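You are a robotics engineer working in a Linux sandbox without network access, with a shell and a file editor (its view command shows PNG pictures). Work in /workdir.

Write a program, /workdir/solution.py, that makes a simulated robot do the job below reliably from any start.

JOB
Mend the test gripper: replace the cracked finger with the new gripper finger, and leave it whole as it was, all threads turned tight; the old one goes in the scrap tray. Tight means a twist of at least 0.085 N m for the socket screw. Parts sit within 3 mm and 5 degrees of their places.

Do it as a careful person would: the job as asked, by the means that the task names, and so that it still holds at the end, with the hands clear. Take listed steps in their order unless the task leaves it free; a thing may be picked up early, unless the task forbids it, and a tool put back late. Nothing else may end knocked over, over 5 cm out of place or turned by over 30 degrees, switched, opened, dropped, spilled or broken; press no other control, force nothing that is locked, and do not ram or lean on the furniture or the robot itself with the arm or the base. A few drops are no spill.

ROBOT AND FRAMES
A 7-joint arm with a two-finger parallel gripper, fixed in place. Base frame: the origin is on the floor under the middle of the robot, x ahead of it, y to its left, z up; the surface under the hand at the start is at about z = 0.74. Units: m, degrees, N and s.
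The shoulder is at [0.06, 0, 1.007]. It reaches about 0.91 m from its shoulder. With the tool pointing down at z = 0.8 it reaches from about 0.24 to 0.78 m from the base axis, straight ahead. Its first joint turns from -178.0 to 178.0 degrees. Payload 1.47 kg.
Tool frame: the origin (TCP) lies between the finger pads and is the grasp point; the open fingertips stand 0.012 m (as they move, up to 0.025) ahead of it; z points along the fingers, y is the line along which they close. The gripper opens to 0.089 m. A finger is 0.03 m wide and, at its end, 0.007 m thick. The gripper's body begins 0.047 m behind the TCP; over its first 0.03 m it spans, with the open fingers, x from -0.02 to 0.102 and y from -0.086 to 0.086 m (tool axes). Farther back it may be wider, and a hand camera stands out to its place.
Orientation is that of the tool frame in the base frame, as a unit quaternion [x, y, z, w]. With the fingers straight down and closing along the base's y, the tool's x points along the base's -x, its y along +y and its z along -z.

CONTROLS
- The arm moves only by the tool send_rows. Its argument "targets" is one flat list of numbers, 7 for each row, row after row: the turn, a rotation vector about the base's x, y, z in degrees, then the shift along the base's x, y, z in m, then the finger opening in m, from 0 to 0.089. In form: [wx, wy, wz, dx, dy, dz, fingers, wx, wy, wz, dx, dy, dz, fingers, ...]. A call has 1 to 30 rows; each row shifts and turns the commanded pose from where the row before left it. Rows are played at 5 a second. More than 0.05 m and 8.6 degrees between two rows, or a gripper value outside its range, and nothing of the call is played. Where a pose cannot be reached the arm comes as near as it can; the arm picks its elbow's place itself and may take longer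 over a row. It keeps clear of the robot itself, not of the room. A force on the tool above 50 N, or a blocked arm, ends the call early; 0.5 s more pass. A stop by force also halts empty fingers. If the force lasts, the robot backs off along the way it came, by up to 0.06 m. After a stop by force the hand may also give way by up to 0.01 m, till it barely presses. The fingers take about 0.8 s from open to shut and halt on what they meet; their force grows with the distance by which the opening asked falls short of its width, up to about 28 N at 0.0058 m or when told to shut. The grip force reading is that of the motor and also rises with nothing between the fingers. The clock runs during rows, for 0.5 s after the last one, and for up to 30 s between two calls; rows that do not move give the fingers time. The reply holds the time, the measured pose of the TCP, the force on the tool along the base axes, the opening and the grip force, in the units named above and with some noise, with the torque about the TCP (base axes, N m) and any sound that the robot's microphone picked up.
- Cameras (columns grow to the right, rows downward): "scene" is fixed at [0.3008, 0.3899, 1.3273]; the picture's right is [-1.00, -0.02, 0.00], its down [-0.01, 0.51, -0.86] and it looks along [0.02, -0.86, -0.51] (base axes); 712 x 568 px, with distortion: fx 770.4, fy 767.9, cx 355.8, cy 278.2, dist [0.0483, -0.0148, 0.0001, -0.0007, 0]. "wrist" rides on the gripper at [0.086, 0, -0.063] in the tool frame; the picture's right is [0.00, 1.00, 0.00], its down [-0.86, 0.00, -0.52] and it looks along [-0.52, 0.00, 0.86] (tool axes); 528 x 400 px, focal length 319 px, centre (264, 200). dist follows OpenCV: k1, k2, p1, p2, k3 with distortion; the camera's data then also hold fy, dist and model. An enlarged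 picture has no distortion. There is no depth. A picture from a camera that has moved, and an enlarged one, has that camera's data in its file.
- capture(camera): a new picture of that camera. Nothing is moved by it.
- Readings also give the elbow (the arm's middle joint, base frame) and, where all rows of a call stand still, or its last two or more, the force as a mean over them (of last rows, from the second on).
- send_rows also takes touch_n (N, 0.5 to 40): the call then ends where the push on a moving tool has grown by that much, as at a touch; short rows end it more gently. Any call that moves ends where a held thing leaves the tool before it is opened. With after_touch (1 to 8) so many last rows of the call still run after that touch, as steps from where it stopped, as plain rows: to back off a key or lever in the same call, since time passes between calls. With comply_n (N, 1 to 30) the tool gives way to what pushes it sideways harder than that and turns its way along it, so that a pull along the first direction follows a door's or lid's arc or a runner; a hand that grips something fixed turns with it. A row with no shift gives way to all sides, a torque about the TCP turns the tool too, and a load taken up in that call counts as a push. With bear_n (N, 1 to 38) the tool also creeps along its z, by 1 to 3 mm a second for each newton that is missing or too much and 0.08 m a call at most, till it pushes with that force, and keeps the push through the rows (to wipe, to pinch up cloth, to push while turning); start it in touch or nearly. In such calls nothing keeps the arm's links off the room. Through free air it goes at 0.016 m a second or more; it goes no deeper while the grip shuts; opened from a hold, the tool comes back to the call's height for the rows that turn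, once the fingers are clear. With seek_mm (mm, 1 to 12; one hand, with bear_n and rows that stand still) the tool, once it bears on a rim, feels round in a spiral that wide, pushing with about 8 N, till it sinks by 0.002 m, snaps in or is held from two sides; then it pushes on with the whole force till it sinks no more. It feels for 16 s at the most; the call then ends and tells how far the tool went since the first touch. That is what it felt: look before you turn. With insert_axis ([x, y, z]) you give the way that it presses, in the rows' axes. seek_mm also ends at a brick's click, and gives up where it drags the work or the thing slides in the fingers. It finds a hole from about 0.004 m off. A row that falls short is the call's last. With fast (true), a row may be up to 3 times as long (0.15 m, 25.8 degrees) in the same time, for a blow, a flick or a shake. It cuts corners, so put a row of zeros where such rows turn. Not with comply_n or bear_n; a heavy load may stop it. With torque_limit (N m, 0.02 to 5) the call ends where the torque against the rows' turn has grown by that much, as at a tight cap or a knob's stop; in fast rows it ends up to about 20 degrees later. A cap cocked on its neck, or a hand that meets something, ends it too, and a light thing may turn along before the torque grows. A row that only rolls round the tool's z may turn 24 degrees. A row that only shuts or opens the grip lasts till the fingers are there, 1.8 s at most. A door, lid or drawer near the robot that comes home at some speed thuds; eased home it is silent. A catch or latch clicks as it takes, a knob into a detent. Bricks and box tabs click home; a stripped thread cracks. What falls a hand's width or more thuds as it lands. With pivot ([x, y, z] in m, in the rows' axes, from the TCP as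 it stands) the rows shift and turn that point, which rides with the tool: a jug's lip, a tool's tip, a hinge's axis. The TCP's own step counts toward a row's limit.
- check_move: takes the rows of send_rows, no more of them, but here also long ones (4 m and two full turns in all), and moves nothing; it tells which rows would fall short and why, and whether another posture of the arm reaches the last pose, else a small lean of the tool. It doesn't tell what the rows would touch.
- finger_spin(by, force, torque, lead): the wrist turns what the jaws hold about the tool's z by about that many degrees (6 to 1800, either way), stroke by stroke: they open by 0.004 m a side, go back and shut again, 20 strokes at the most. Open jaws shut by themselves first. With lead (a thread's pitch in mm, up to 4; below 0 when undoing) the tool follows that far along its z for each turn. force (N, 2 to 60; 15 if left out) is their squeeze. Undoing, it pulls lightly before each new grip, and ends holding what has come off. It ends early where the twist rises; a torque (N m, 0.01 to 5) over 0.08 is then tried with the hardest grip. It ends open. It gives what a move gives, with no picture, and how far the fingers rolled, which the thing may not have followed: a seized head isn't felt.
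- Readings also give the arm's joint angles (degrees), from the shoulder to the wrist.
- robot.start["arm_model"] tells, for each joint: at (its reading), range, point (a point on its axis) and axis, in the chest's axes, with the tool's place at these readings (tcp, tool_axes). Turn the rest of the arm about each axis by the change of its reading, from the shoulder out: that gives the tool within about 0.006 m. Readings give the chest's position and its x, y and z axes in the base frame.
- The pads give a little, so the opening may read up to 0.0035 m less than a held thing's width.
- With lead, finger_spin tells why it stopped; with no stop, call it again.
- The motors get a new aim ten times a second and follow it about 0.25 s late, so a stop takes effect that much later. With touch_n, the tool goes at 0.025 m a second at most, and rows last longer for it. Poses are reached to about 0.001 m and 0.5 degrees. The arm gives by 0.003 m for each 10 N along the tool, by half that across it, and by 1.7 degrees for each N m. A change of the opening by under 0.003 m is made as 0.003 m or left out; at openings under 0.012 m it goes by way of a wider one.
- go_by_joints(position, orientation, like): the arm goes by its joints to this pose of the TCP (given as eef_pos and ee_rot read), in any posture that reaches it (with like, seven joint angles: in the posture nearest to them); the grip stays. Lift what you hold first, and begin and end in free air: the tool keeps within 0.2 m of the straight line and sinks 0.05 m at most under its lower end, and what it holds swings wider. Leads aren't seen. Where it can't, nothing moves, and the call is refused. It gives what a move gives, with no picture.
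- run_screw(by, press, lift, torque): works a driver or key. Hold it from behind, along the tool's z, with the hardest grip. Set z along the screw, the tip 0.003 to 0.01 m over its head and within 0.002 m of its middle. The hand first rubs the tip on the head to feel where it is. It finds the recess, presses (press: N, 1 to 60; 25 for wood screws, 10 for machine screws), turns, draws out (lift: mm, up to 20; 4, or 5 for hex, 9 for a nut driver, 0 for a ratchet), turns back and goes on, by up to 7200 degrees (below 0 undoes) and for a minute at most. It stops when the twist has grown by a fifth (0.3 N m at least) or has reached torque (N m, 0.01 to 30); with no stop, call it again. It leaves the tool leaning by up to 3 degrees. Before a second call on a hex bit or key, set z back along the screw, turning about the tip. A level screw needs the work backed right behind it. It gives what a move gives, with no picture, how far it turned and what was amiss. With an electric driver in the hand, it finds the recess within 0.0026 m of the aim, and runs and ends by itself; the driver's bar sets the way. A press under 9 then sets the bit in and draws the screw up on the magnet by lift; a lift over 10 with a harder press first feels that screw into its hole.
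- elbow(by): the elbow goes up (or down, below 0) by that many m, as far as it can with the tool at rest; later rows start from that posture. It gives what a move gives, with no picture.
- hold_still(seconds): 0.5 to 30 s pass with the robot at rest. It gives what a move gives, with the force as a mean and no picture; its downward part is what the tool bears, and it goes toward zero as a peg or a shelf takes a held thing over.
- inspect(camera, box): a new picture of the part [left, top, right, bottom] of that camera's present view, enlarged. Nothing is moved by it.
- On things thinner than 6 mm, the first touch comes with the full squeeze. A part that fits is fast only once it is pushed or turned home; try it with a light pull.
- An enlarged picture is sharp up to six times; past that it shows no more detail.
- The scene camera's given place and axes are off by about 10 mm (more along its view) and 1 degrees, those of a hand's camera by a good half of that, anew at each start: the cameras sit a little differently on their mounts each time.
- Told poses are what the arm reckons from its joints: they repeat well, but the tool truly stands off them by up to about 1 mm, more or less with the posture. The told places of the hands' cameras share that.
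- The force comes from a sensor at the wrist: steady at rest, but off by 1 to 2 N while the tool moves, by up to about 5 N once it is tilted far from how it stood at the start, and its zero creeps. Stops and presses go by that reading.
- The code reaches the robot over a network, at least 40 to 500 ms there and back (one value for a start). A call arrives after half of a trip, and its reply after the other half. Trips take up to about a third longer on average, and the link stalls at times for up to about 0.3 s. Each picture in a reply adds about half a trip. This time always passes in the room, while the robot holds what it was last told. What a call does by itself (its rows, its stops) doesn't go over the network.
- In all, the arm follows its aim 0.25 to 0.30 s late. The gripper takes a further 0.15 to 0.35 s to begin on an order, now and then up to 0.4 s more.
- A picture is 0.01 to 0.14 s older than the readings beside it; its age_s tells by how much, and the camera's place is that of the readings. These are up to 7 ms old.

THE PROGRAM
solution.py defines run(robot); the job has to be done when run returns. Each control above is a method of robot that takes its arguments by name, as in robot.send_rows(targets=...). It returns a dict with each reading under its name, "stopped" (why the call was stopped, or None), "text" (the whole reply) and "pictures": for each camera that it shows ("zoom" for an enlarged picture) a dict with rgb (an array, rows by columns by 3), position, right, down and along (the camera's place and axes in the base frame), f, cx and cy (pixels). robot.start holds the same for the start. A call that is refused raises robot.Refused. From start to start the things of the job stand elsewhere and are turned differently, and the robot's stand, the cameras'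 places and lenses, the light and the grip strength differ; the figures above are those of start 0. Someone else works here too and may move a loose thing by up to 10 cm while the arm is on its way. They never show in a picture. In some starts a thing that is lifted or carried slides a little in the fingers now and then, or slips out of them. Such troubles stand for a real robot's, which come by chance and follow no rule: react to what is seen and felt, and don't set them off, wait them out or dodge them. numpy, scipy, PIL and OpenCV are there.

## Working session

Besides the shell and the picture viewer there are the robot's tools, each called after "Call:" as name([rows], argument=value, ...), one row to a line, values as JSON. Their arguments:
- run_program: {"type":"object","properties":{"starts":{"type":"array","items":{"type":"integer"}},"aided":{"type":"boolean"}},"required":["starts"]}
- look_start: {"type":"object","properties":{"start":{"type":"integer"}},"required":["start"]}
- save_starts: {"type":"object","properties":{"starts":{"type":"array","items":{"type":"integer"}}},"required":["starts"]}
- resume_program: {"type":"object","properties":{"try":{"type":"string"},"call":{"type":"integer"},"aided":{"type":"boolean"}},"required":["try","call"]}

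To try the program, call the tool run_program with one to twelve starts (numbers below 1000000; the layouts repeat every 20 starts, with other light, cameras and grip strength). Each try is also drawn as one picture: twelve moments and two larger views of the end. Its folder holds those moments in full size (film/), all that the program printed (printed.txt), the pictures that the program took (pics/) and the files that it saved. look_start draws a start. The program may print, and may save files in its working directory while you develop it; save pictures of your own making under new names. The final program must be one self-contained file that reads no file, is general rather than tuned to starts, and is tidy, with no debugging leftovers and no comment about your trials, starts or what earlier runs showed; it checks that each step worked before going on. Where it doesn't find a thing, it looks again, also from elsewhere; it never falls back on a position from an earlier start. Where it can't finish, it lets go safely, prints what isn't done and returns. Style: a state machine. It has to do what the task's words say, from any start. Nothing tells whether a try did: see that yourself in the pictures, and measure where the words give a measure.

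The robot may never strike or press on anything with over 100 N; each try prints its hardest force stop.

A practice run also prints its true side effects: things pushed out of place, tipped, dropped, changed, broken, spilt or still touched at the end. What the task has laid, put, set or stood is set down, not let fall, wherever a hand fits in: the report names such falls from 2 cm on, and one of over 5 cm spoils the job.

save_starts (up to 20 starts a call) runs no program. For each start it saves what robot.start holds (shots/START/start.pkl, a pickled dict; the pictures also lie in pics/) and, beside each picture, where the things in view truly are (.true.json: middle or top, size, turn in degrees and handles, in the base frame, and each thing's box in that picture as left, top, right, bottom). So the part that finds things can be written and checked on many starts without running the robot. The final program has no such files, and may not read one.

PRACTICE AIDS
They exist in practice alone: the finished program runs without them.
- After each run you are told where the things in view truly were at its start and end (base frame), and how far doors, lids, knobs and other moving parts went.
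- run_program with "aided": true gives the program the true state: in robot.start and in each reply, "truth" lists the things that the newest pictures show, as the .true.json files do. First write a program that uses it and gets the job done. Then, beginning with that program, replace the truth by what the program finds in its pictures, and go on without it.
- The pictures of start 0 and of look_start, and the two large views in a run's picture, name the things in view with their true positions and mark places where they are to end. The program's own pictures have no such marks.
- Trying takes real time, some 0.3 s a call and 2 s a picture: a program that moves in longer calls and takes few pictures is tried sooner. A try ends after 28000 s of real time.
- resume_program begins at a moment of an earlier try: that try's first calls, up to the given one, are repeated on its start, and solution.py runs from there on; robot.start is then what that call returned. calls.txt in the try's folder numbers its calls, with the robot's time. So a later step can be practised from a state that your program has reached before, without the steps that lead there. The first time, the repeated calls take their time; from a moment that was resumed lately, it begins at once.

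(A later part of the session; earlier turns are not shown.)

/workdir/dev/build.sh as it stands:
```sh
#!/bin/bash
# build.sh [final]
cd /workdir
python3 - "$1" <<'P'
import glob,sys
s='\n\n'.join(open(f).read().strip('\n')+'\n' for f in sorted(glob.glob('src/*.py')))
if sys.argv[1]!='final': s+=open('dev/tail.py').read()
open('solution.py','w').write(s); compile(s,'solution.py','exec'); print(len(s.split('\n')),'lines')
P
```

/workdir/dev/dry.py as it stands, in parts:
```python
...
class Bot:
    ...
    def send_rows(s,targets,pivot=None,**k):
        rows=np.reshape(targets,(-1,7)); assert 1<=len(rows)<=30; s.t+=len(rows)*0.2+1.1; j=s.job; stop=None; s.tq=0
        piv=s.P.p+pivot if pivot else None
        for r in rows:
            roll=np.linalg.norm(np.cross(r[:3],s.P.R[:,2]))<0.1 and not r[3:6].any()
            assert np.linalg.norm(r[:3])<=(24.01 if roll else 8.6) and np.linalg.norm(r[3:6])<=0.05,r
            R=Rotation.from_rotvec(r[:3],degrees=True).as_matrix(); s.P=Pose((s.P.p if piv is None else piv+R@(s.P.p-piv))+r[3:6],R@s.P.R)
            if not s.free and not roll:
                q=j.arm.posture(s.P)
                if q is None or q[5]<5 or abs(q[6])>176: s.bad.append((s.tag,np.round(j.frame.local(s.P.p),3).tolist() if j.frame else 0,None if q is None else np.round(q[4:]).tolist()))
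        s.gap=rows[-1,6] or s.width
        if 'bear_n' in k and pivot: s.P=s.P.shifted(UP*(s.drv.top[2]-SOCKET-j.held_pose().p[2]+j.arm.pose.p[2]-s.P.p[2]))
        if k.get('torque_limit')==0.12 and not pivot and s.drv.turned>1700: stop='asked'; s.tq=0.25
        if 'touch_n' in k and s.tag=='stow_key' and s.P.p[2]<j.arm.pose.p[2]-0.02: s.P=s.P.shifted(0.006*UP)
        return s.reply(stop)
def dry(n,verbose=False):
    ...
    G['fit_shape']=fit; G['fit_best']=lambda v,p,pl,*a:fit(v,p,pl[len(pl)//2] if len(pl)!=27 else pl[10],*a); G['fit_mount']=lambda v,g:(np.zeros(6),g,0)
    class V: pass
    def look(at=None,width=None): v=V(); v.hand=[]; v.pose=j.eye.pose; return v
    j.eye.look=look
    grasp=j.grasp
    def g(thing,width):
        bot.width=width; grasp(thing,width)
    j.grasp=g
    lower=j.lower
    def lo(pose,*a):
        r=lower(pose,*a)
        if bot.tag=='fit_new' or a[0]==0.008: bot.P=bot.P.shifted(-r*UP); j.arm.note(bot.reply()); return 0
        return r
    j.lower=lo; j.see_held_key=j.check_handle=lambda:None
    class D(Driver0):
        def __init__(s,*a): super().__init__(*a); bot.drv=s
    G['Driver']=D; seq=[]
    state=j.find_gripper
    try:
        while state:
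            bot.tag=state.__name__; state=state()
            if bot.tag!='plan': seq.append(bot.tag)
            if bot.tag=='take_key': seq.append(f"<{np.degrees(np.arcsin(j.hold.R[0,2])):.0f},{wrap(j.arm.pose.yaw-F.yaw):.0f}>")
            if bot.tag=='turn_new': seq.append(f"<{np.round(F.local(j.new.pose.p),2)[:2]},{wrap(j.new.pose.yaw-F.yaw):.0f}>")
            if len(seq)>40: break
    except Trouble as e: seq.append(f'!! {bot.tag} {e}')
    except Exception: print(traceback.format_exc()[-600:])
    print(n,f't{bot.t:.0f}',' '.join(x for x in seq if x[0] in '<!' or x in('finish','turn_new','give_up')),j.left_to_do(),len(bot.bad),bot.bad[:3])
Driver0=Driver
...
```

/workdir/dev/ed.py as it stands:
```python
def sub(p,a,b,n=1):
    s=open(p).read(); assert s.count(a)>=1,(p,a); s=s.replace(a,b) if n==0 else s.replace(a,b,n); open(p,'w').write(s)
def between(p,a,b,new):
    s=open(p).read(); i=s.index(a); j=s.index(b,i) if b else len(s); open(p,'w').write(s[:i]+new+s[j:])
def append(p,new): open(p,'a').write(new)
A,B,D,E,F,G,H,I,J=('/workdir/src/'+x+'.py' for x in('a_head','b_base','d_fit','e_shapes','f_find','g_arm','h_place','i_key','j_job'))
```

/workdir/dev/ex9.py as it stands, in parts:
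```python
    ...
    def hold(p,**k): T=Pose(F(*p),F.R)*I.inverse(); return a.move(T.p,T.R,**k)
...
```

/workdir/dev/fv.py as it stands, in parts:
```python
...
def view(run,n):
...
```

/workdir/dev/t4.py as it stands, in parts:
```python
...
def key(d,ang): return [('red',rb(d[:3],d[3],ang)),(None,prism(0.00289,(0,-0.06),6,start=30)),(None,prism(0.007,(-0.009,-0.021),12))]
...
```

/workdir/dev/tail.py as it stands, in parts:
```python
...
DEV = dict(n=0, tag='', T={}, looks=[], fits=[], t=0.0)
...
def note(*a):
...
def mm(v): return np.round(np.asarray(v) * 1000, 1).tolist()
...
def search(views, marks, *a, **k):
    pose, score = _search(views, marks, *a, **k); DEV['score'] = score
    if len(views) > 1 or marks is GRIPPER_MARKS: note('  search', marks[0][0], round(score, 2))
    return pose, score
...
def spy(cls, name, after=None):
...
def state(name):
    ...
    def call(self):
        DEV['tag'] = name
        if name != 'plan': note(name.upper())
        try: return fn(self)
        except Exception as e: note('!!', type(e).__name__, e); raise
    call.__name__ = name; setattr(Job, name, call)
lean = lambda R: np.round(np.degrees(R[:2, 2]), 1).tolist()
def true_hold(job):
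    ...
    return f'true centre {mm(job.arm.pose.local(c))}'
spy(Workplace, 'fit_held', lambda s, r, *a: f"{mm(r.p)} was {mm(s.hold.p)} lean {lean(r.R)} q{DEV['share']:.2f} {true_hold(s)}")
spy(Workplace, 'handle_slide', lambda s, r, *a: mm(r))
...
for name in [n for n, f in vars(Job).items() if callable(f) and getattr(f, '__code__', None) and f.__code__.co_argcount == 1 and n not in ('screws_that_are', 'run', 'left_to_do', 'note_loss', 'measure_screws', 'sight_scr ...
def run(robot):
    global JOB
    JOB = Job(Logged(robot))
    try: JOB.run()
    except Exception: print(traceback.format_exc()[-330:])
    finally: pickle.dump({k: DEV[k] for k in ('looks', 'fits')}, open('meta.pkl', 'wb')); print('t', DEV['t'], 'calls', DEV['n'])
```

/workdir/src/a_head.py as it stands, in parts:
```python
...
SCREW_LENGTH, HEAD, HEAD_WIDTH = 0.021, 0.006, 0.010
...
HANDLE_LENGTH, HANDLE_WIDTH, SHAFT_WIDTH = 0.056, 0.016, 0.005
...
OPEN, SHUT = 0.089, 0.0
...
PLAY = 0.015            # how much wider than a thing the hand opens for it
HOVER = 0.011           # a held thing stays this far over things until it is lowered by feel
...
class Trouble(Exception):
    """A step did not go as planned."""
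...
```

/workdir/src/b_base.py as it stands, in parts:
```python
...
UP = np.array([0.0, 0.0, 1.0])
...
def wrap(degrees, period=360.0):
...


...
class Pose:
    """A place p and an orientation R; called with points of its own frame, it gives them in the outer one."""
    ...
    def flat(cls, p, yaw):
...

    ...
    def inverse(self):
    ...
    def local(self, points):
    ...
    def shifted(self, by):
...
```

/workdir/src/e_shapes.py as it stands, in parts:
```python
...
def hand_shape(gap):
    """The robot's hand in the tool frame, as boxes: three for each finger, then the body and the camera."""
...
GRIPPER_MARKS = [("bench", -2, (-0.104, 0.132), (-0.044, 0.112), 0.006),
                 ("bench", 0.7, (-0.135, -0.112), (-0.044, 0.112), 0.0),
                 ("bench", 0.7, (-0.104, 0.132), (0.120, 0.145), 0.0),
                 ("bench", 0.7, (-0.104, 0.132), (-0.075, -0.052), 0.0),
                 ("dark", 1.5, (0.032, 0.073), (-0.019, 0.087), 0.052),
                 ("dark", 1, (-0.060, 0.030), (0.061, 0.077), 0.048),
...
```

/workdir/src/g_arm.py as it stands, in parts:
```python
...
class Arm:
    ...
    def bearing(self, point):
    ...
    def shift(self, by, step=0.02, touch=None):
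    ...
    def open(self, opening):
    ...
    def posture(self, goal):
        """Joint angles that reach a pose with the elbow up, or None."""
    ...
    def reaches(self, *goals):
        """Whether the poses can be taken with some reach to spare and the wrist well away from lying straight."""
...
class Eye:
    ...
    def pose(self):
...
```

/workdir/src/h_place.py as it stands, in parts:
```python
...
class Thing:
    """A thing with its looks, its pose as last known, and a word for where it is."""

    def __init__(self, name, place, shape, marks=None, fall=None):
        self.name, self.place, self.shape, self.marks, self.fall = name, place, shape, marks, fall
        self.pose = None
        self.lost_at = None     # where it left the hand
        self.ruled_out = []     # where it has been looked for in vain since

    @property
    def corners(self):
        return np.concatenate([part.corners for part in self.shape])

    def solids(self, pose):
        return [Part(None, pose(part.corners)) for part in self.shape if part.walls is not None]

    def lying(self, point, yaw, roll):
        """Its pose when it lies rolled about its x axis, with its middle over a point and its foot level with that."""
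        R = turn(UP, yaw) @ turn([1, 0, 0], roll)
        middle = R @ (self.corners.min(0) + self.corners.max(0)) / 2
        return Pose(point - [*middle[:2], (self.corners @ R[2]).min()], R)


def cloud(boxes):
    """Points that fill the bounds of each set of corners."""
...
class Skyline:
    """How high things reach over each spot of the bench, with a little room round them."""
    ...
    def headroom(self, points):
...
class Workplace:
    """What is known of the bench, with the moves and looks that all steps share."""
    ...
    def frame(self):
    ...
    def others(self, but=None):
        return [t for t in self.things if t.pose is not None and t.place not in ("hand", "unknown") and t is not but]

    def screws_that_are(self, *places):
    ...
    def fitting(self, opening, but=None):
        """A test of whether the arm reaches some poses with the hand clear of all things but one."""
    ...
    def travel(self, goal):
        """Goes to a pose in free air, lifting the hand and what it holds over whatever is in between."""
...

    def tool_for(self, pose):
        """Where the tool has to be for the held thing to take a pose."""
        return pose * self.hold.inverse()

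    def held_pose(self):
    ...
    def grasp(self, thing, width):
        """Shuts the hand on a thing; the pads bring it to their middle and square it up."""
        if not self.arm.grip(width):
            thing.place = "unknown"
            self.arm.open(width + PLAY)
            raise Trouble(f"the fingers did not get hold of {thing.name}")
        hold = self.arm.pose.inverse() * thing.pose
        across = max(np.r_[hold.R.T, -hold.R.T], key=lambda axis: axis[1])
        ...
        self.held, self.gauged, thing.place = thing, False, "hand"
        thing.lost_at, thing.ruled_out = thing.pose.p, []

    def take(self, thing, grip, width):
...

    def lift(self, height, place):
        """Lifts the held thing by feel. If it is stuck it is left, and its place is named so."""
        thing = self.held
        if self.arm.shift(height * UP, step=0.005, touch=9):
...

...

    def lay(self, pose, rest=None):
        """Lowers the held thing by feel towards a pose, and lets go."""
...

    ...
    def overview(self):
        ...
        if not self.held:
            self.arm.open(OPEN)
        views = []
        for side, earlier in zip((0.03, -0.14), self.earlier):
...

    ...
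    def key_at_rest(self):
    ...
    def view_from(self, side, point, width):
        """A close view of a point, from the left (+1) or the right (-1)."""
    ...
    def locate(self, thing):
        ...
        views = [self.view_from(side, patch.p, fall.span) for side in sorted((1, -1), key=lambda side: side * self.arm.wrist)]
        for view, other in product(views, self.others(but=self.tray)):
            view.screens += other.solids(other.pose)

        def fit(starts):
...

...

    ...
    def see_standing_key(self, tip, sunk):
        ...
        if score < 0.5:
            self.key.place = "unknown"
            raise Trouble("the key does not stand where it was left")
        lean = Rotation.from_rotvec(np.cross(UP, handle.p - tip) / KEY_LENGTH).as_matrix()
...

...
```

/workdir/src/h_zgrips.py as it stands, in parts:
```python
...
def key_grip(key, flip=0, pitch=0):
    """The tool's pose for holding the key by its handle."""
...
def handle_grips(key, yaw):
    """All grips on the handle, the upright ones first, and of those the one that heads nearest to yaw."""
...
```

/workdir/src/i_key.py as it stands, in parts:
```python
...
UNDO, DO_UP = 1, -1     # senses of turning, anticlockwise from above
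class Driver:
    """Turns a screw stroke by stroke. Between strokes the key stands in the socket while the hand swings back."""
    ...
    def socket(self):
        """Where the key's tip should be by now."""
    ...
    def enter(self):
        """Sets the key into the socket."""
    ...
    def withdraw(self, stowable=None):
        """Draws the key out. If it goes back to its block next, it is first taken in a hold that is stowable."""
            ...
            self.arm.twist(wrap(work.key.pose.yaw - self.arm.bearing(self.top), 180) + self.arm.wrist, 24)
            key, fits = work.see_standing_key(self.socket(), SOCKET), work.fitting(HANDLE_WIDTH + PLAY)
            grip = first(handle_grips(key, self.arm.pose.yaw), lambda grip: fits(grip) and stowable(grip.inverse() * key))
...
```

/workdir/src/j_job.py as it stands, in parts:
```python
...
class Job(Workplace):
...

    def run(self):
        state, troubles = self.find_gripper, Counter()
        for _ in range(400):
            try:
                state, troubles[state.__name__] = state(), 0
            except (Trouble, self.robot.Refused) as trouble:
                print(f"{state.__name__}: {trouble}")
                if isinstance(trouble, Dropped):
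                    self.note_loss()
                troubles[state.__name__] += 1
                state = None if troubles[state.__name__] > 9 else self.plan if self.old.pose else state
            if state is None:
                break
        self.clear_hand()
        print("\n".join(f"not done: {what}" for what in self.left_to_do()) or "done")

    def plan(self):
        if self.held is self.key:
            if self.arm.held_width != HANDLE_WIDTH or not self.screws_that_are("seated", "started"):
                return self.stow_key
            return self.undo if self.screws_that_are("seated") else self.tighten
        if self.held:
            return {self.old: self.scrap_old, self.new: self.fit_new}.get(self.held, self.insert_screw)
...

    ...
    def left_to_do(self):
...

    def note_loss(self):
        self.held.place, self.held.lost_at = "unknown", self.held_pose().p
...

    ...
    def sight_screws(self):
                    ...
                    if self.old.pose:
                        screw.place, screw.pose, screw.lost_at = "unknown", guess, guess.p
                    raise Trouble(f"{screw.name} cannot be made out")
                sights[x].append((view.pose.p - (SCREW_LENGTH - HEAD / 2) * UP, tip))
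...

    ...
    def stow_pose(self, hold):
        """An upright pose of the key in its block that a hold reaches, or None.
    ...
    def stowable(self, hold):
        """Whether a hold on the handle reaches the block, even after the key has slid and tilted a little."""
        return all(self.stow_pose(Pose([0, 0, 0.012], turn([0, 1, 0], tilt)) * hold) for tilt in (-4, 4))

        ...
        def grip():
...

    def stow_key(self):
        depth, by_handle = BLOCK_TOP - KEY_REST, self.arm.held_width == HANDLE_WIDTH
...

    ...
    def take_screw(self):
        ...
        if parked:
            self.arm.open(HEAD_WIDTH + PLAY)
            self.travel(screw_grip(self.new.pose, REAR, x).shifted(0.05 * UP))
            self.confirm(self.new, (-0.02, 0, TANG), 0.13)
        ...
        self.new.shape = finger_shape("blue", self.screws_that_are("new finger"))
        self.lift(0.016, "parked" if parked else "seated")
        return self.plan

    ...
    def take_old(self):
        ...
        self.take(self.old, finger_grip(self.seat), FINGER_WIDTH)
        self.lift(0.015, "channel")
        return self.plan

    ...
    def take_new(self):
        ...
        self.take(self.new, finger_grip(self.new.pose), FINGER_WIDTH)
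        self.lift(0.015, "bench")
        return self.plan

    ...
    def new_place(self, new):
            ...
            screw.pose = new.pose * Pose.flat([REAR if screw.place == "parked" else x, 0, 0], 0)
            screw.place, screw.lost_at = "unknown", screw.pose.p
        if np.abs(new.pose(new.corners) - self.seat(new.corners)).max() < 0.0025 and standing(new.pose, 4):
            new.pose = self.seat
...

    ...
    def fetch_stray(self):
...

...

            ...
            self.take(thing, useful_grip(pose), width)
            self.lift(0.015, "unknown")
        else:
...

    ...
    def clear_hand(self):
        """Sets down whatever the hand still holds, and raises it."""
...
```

```bash
cd /workdir; cat > /tmp/e1.py <<'EOF'
exec(open('/workdir/dev/ed.py').read())
between(J,"    def run(self):","    def plan(self):",'''    def run(self):
        state, troubles = self.find_gripper, Counter()
        for _ in range(400):
            name = state.__name__
            try:
                state = state()
                troubles[name] = 0
            except (Trouble, self.robot.Refused) as trouble:
                print(f"{name}: {trouble}")
                if isinstance(trouble, Dropped):
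                    self.held.lose(self.held_pose().p)
                    self.held = self.arm.held_width = None
                troubles[name] += 1
                state = None if troubles[name] > 9 else self.plan if self.old.pose else state
            if state is None:
                break
        self.clear_hand()
        print("\\n".join(f"not done: {what}" for what in self.left_to_do()) or "done")

''')
between(J,"    def note_loss(self):","    @property\n    def seat","")
sub(J,'''                        screw.place, screw.pose, screw.lost_at = "unknown", guess, guess.p
''','''                        screw.lose(guess.p)
''')
sub(J,'''            screw.place, screw.lost_at = "unknown", screw.pose.p
''','''            screw.lose()
''')
sub(H,'''    @property
    def corners(self):''','''    def lose(self, at=None):
        self.place, self.lost_at, self.ruled_out = "unknown", self.pose.p if at is None else at, []

    @property
    def corners(self):''')
sub(H,'''t.place not in ("hand", "unknown") and t is not but]''','''t is not self.held and t is not but]''')
sub(H,'''            thing.place = "unknown"
            self.arm.open(width + PLAY)''','''            thing.lose()
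            self.arm.open(width + PLAY)''')
sub(H,'''        thing.lost_at, thing.ruled_out = thing.pose.p, []
''','')
sub(H,'''                thing.place = "unknown"
                raise Trouble(f"the fingers met''','''                thing.lose()
                raise Trouble(f"the fingers met''')
sub(H,'''            self.key.place = "unknown"
''','''            self.key.lose()
''')
between(H,"    def lift(self, height, place):","    def lay(self",'''    def lift(self, height):
        """Lifts the held thing by feel; if it is stuck, it is left."""
        thing = self.held
        if self.arm.shift(height * UP, step=0.005, touch=9):
            self.release(thing.pose)
            raise Trouble(f"{thing.name} is stuck")

    def let_go(self, pose, opening):
        """Opens the hand on the held thing, which should then have some pose."""
        thing, self.held = self.held, None
        thing.pose = pose
        thing.lose()
        self.arm.open(opening)

    def release(self, pose):
        self.let_go(pose, self.arm.gap + PLAY)
        self.arm.shift(-0.05 * self.arm.pose.R[:, 2])

''')
sub(J,'''self.lift(0.016, "parked" if parked else "seated")''','''self.lift(0.016)''')
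sub(J,'''self.lift(0.015, "channel")''','''self.lift(0.015)''')
sub(J,'''self.lift(0.015, "bench")''','''self.lift(0.015)''')
sub(J,'''self.lift(0.015, "unknown")''','''self.lift(0.015)''',0)
sub(H,'''    def tool_for(self, pose):''','''    def spread(self, opening):
        """Sets the empty hand's opening, first rising if there is no room for that."""
        lack = HOVER - Skyline(self.others()).headroom(self.arm.pose(cloud(hand_shape(opening))))
        if lack > 0.003:
            self.arm.shift(lack * UP)
        self.arm.open(opening)

    def tool_for(self, pose):''')
sub(H,'''        self.arm.open(width + PLAY)
        self.travel(grip.shifted(0.04 * UP))''','''        self.spread(width + PLAY)
        self.travel(grip.shifted(0.04 * UP))''')
sub(H,'''            self.arm.open(OPEN)
        views = []''','''            self.spread(OPEN)
        views = []''')
sub(H,'''        self.arm.open(OPEN)
        views = [self.view_from''','''        self.spread(OPEN)
        views = [self.view_from''')
sub(H,'''        for view, other in product(views, self.others(but=self.tray)):
            view.screens += other.solids(other.pose)
''','''        for view, other in product(views, self.others(but=thing)):
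            view.screens += other.solids(other.pose) if other is not self.tray else []
''')
sub(J,'''        self.arm.open(OPEN)
        self.travel(grip()''','''        self.spread(OPEN)
        self.travel(grip()''')
sub(J,'''            self.arm.open(HEAD_WIDTH + PLAY)
''','''            self.spread(HEAD_WIDTH + PLAY)
''')
T='/workdir/dev/tail.py'
between(T,"spy(Workplace, 'fit_held'","def run(robot):",'''def true_of(job, thing):
    n = {'the hex key': 'hex key', 'the new finger': 'gripper finger', 'the cracked finger': 'cracked finger'}.get(thing.name, 'socket screw')
    mid = thing.pose((thing.corners.min(0) + thing.corners.max(0)) / 2)
    if n not in DEV['T']: return f'mid {mm(job.frame.local(mid))}'
    t = min(DEV['T'][n], key=lambda t: np.linalg.norm(t['centre'] - mid))
    return f"mid {mm(job.frame.local(mid))} true {mm(job.frame.local(t['centre']))} tilt {t.get('tilt')}"
spy(Workplace, 'fit_held', lambda s, r, *a: f"{mm(r.p)} was {mm(s.hold.p)} lean {lean(r.R)} q{DEV['share']:.2f} {true_hold(s)}")
spy(Driver, 'aim', lambda s, r, *a: f"{mm(s.work.frame.local(s.top))} q{DEV['share']:.2f}")
spy(Workplace, 'probe', lambda s, r, *a: mm(r))
spy(Workplace, 'gauge_key', lambda s, r, *a: mm(s.hold.p))
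spy(Workplace, 'take', lambda s, r, t, *a: f"{t.name} hold {mm(s.hold.p)} {lean(s.hold.R)} pitch {np.degrees(np.arccos(-s.arm.pose.R[2, 2])):.0f} {true_hold(s)}")
spy(Workplace, 'spot', lambda s, r, t: f"{t.name} {mm(s.frame.local(r.p))} y{wrap(r.yaw - s.frame.yaw):.0f}")
spy(Workplace, 'locate', lambda s, r, t: f"{t.name} {true_of(s, t)} up {np.round(t.pose.R[2], 2).tolist()} y{wrap(t.pose.yaw - s.frame.yaw):.1f} q{DEV['share']:.2f}")
spy(Workplace, 'lay', lambda s, r, p, *a: f"{mm(s.frame.local(p.p))} y{wrap(p.yaw - s.frame.yaw):.0f}")
for n in ('key_place', 'old_place', 'new_place', 'screw_place'): spy(Job, n, lambda s, r, *a: r)
spy(Workplace, 'confirm', lambda s, r, t, *a: f"{t.name} {mm(s.frame.local(t.pose.p))} y{wrap(t.pose.yaw - s.frame.yaw):.1f} q{DEV['share']:.2f}")
spy(Workplace, 'find', lambda s, r, t, *a: f"{t.name} {mm(s.frame.local(t.pose.p))} y{wrap(t.pose.yaw - s.frame.yaw):.1f} q{[round(f['share'], 2) for f in DEV['fits'][-2:]]}")
spy(Job, 'measure_screws', lambda s, r: f"{[mm(s.frame.local(s.screws[x].pose.p) - [x, 0, 0.023]) for x in r]}  yaw {s.frame.yaw:.2f}")
spy(Workplace, 'see_standing_key', lambda s, r, *a: f"lean {lean(r.R)} s{DEV['score']:.2f} q{DEV['share']:.2f} true tilt {DEV['T'].get('hex key', [{}])[0].get('tilt')}")
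spy(Driver, 'swing', lambda s, r, *a: f"{a[0]:.0f} stiff {r} tip {mm((s.work.held_pose().p - s.top) @ s.work.frame.R)} F{s.arm.force.tolist()}")
spy(Driver, 'stroke', lambda s, r, *a: f"stiff {r} turned {s.turned:.0f} tip {mm(s.work.held_pose().p - s.socket())} F{s.arm.force.tolist()} T{s.arm.torque[2]}")
spy(Driver, 'do_up', lambda s, r: f"T{s.arm.torque[2]}")
for name in 'find_gripper calibrate survey plan take_key undo tighten stow_key take_screw insert_screw take_old scrap_old turn_new take_new fit_new check_thing fetch_stray finish clear_hand'.split(): state(name)
''')
sub(T,"except Exception as e: note('!!', type(e).__name__, e); raise","except Exception as e: note('!!', type(e).__name__, e, f\"q{DEV.get('share', 0):.2f} s{DEV.get('score', 0):.2f}\"); raise")
sub(T,"    if len(views) > 1 or marks is GRIPPER_MARKS: note","    if DEV['tag'] != 'check_thing' and len(views) > 1 or marks is GRIPPER_MARKS: note")
for f in('off','fv'): sub(f'/workdir/dev/{f}.py','v.hand','v.screens',0)
Y='/workdir/dev/dry.py'
sub(Y,"v.hand=[]","v.screens=[]")
between(Y,"    lower=j.lower","    class D(",'''    j.see_held_key=lambda:None
    def gauge(yaw):
        j.travel(j.tool_for(Pose.flat(j.frame(-0.04,-0.068,0.068),yaw))); j.travel(j.tool_for(Pose.flat(j.frame(0,0,0.06),yaw)))
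    j.gauge_key=gauge
    def locate(thing):
        j.spread(OPEN)
        for side in sorted((1,-1),key=lambda side:side*j.arm.wrist): j.view_from(side,thing.pose(thing.fall.middles[0]),0.1)
    j.locate=locate
''')
sub(Y,"        if 'touch_n' in k and s.tag=='stow_key' and s.P.p[2]<j.arm.pose.p[2]-0.02: s.P=s.P.shifted(0.006*UP)\n","")
sub(Y,"if len(seq)>40","if len(seq)>60")
EOF
python3 /tmp/e1.py && dev/build.sh && time python3 dev/dry.py 0 1 4
```

```text
1935 lines
0 t786 <-0,12> <-0,12> finish [] 0 []
1 t269 <10,-7> !! stow_key the hand cannot get there ['the cracked finger is not in the scrap tray', 'the new finger is not fitted', 'the front screw is not tight in the new finger', 'the rear screw is not tight in the new finger', 'the hex key is not back in its block'] 0 []
4 t732 <15,0> <15,0> !! stow_key the hand cannot get there ['the hex key is not back in its block'] 0 []
real	0m6.090s
user	0m6.132s
sys	0m0.068s
```

```bash
cd /workdir; cat > /tmp/d1.py <<'EOF'
src=open('/workdir/dev/dry.py').read().rsplit('for n in',1)[0].replace("    print(n,f't{","    globals()['J']=j\n    print(n,f't{")
exec(src)
for n in (1,4):
    dry(n); j=J
    print('hold',np.round(j.hold.p,4),np.round(j.hold.R,2).tolist(), 'rest',np.round(j.frame.local(j.key_at_rest().p),3),'block yaw',wrap(j.block.pose.yaw-j.frame.yaw),'bearing',wrap(j.arm.bearing(j.key_at_rest().p)-j.frame.yaw), 'r',np.linalg.norm(j.key_at_rest().p[:2]-[0.06,0]))
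    rest=j.key_at_rest(); sk=Skyline(j.others(but=j.key)); hand=cloud(hand_shape(HANDLE_WIDTH+PLAY))
    for pitch in (0,10,15,20,25,30):
        g=key_grip(rest,0,pitch)
        print(pitch,[(j.arm.reaches(g.shifted(z*UP)),round(sk.headroom(g.shifted(z*UP)(hand)),3)) for z in (0,0.008,0.04,0.05,0.062)])
EOF
python3 /tmp/d1.py
```

```text
1 t269 <10,-7> !! stow_key the hand cannot get there ['the cracked finger is not in the scrap tray', 'the new finger is not fitted', 'the front screw is not tight in the new finger', 'the rear screw is not tight in the new finger', 'the hex key is not back in its block'] 0 []
hold [0.    0.    0.093] [[-1.0, 0.0, -0.0], [-0.0, 1.0, -0.0], [0.0, 0.0, -1.0]] rest [ 0.038 -0.145  0.006] block yaw -96.99999999999999 bearing -24.327349650649438 r 0.728626104390997
0 [(False, 0.042), (False, 0.05), (False, 0.082), (False, 0.092), (False, 0.104)]
10 [(True, 0.04), (True, 0.048), (True, 0.08), (True, 0.09), (True, 0.102)]
15 [(True, 0.039), (True, 0.047), (True, 0.079), (True, 0.089), (True, 0.101)]
20 [(True, 0.038), (True, 0.046), (True, 0.078), (True, 0.088), (True, 0.1)]
25 [(True, 0.038), (True, 0.046), (True, 0.078), (True, 0.088), (True, 0.1)]
30 [(True, 0.038), (True, 0.046), (True, 0.078), (True, 0.088), (True, 0.1)]
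4 t732 <15,0> <15,0> !! stow_key the hand cannot get there ['the hex key is not back in its block'] 0 []
hold [0.    0.    0.093] [[1.0, -0.0, -0.0], [-0.0, -1.0, 0.0], [-0.0, -0.0, -1.0]] rest [ 0.148 -0.165  0.006] block yaw -89.70000000000002 bearing -25.342292277984996 r 0.7536373150742066
0 [(False, 0.021), (False, 0.029), (False, 0.061), (False, 0.071), (False, 0.083)]
10 [(True, 0.037), (False, 0.045), (False, 0.077), (False, 0.087), (False, 0.099)]
15 [(True, 0.039), (True, 0.047), (True, 0.079), (True, 0.089), (True, 0.101)]
20 [(True, 0.038), (True, 0.046), (True, 0.078), (True, 0.088), (True, 0.1)]
25 [(True, 0.038), (True, 0.046), (True, 0.078), (True, 0.088), (True, 0.1)]
30 [(True, 0.038), (True, 0.046), (True, 0.078), (True, 0.088), (True, 0.1)]
```

```bash
cd /workdir; cat > /tmp/d1.py <<'EOF'
src=open('/workdir/dev/dry.py').read().rsplit('for n in',1)[0].replace("    print(n,f't{","    globals()['J']=j\n    print(n,f't{")
exec(src)
W=Driver0.withdraw
def wd(self,stowable=None):
    work=self.work
    if stowable:
        key=work.held_pose(); fits=work.fitting(HANDLE_WIDTH+PLAY)
        print('key yaw',wrap(key.yaw-self.arm.bearing(self.top)),'r',np.linalg.norm(self.top[:2]-[0.06,0]),[(int(fits(g)),int(bool(work.stow_pose(g.inverse()*key))),int(stowable(g.inverse()*key))) for g in handle_grips(key,self.arm.pose.yaw)])
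    W(self,stowable)
Driver0.withdraw=wd
for n in (1,4):
    dry(n); j=J
EOF
python3 /tmp/d1.py | cut -c1-250
```

```text
key yaw -130.37428914817488 r 0.6575302274420546 [(1, 0, 0), (1, 0, 0), (1, 1, 1), (1, 1, 1), (1, 1, 1), (1, 1, 1), (1, 1, 1), (0, 1, 1), (1, 1, 1), (0, 1, 1), (1, 1, 1), (1, 1, 1)]
1 t269 <10,-7> !! stow_key the hand cannot get there ['the cracked finger is not in the scrap tray', 'the new finger is not fitted', 'the front screw is not tight in the new finger', 'the rear screw is not tight in the new finger', 'the hex key is no
key yaw -119.26169274793506 r 0.5685391734164741 [(1, 0, 0), (1, 0, 0), (1, 0, 0), (1, 0, 0), (1, 1, 0), (1, 1, 0), (1, 1, 1), (1, 1, 1), (1, 1, 1), (1, 1, 1), (1, 0, 0), (1, 0, 0)]
key yaw 16.005254875011644 r 0.5685391734164741 [(1, 0, 0), (1, 0, 0), (1, 0, 0), (1, 0, 0), (1, 1, 0), (1, 1, 0), (1, 1, 1), (1, 1, 1), (1, 1, 1), (1, 1, 1), (1, 0, 0), (1, 0, 0)]
4 t732 <15,0> <15,0> !! stow_key the hand cannot get there ['the hex key is not back in its block'] 0 []
```

```bash
cd /workdir; cat >> /tmp/d1.py <<'EOF'
T0=Workplace.take
def tk(self,thing,grip,w):
    T0(self,thing,grip,w); print('  take',thing.name,np.round(grip.R[2],2),np.round(self.arm.pose.R[2],2),np.round(self.hold.R[2],2), np.round(thing.pose.R[2],2))
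Workplace.take=tk
dry(1)
EOF
python3 /tmp/d1.py | tail -5 | cut -c1-200
```

```text
4 t732 <15,0> <15,0> !! stow_key the hand cannot get there ['the hex key is not back in its block'] 0 []
  take the hex key [ 0.17  0.   -0.98] [ 0.17 -0.   -0.98] [ 0.17  0.   -0.98] [0. 0. 1.]
key yaw -130.37428914817488 r 0.6575302274420546 [(1, 0, 0), (1, 0, 0), (1, 1, 1), (1, 1, 1), (1, 1, 1), (1, 1, 1), (1, 1, 1), (0, 1, 1), (1, 1, 1), (0, 1, 1), (1, 1, 1), (1, 1, 1)]
  take the hex key [ 0.  0. -1.] [-0.  0. -1.] [ 0.  0. -1.] [0. 0. 1.]
1 t269 <10,-7> !! stow_key the hand cannot get there ['the cracked finger is not in the scrap tray', 'the new finger is not fitted', 'the front screw is not tight in the new finger', 'the rear screw i
```

```bash
cd /workdir; python3 - <<'EOF'
exec(open('/workdir/dev/ed.py').read())
sub(I,"work.fitting(HANDLE_WIDTH + PLAY)","work.fitting(HANDLE_WIDTH + PLAY, but=work.key)")
EOF
dev/build.sh; time python3 dev/dry.py | cut -c1-220
```

```text
1935 lines
0 t786 <-0,12> <-0,12> finish [] 0 []
1 t777 <10,-7> <10,-7> finish [] 0 []
2 t808 turn_new <[-0.16 -0.07],120> <0,31> <0,31> finish [] 0 []
3 t759 <0,11> <0,11> finish [] 0 []
4 t763 <15,0> <15,0> finish [] 0 []
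5 t811 turn_new <[-0.05 -0.24],-30> <0,4> <-0,4> finish [] 0 []
6 t803 turn_new <[-0.05 -0.14],30> <0,10> <0,10> finish [] 0 []
7 t773 <0,18> <0,18> finish [] 0 []
8 t771 <0,-10> <-0,-10> finish [] 0 []
9 t767 <10,0> <10,0> finish [] 0 []
10 t780 <0,0> <0,-0> finish [] 0 []
11 t771 <0,10> <-0,10> finish [] 0 []
12 t808 turn_new <[-0.17  0.09],90> <-0,0> <0,0> finish [] 0 []
13 t759 <0,5> <0,5> finish [] 0 []
14 t771 <0,22> <-0,22> finish [] 0 []
15 t801 turn_new <[-0.16 -0.19],-120> <0,-3> <0,-3> finish [] 0 []
16 t765 <0,-4> <-0,-4> finish [] 0 []
17 t777 <0,-1> <-0,-1> finish [] 0 []
18 t803 turn_new <[-0.05 -0.2 ],-90> <0,12> <0,12> finish [] 0 []
19 t267 <10,0> !! stow_key the hand cannot get there ['the cracked finger is not in the scrap tray', 'the new finger is not fitted', 'the front screw is not tight in the new finger', 'the rear screw is not tight in the n
real	0m45.017s
user	0m45.058s
sys	0m0.118s
```

```bash
cd /workdir; sed -i 's/^for n in (1,4):/for n in ():/; s/^dry(1)/dry(19)/; s/work.fitting(HANDLE_WIDTH+PLAY)/work.fitting(HANDLE_WIDTH+PLAY,but=work.key)/' /tmp/d1.py; cat >> /tmp/d1.py <<'EOF'
j=J; key=j.key.pose
print(np.linalg.norm(j.key_at_rest().p[:2]-[0.06,0]))
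sk=Skyline(j.others(but=j.key)); hand=cloud(hand_shape(HANDLE_WIDTH+PLAY))
for g in handle_grips(key,0):
    q=j.arm.posture(g); print(np.round(q) if q is not None else None, round(sk.headroom(g(hand)),3))
EOF
python3 /tmp/d1.py | cut -c1-200
```

```text
  take the hex key [ 0.17  0.   -0.98] [ 0.17 -0.   -0.98] [ 0.17  0.   -0.98] [0. 0. 1.]
key yaw -110.42376901600834 r 0.5443118289951053 [(1, 0, 1), (1, 0, 1), (1, 1, 1), (1, 1, 1), (1, 1, 1), (1, 1, 1), (1, 1, 1), (1, 1, 1), (1, 1, 1), (1, 1, 1), (1, 1, 1), (1, 1, 1)]
  take the hex key [ 0.  0. -1.] [ 0.  0. -1.] [-0.  0. -1.] [0. 0. 1.]
19 t267 <10,0> !! stow_key the hand cannot get there ['the cracked finger is not in the scrap tray', 'the new finger is not fitted', 'the front screw is not tight in the new finger', 'the rear screw i
0.7124317789823471
[ 21.  19.  -0. 107.   0.  54. 110.] 0.061
[ 21.  19.   0. 107.   0.  54. -70.] 0.061
[ 24.  22.  -0. 102. -11.  60. 119.] 0.059
[ 18.  18.   0. 111.  13.  49. -81.] 0.06
[ 26.  24.   0. 100. -15.  64. 123.] 0.058
[ 16.  17.   0. 112.  19.  48. -87.] 0.06
[ 28.  26.   0.  97. -19.  68. 126.] 0.058
[ 15.  17.   0. 113.  26.  48. -93.] 0.058
[ 30.  28.  -0.  94. -23.  72. 129.] 0.057
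[  13.   17.    0.  114.   33.   49. -100.] 0.057
[ 18.  18.   0. 111.  13.  49.  99.] 0.06
[ 24.  22.  -0. 102. -11.  60. -61.] 0.059
```

```bash
cd /workdir; python3 - <<'EOF'
exec(open('/workdir/dev/ed.py').read())
sub(J,"for tilt in (-4, 4))","for tilt in (-4, 0, 4))")
sub(J,'''            if self.arm.held_width != HANDLE_WIDTH or not self.screws_that_are("seated", "started"):
                return self.stow_key
            return self.undo if self.screws_that_are("seated") else self.tighten
''','''            if self.arm.held_width != HANDLE_WIDTH:
                return self.stow_key
            if self.screws_that_are("seated", "started"):
                return self.undo if self.screws_that_are("seated") else self.tighten
            return self.change_hold if self.screws_that_are("free", "tight") and not self.stow_pose(self.hold) else self.stow_key
''')
sub(J,'''    def stow_key(self):''','''    def change_hold(self):
        """Stands the key in a screw, to take it anew in a hold that reaches its block."""
        driver = Driver(self, self.screws[self.screws_that_are("free", "tight")[0]], DO_UP)
        driver.enter()
        driver.withdraw(self.stowable)
        return self.plan

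    def stow_key(self):''')
sub('/workdir/dev/tail.py',"tighten stow_key","tighten change_hold stow_key")
EOF
dev/build.sh; python3 dev/dry.py 1 4 9 16 19| cut -c1-220
```

```text
1944 lines
1 t777 <10,-7> <10,-7> finish [] 0 []
4 t763 <15,0> <15,0> finish [] 0 []
9 t767 <10,0> <10,0> finish [] 0 []
16 t765 <0,-4> <-0,-4> finish [] 0 []
19 t789 <10,0> <10,0> finish [] 0 []
```

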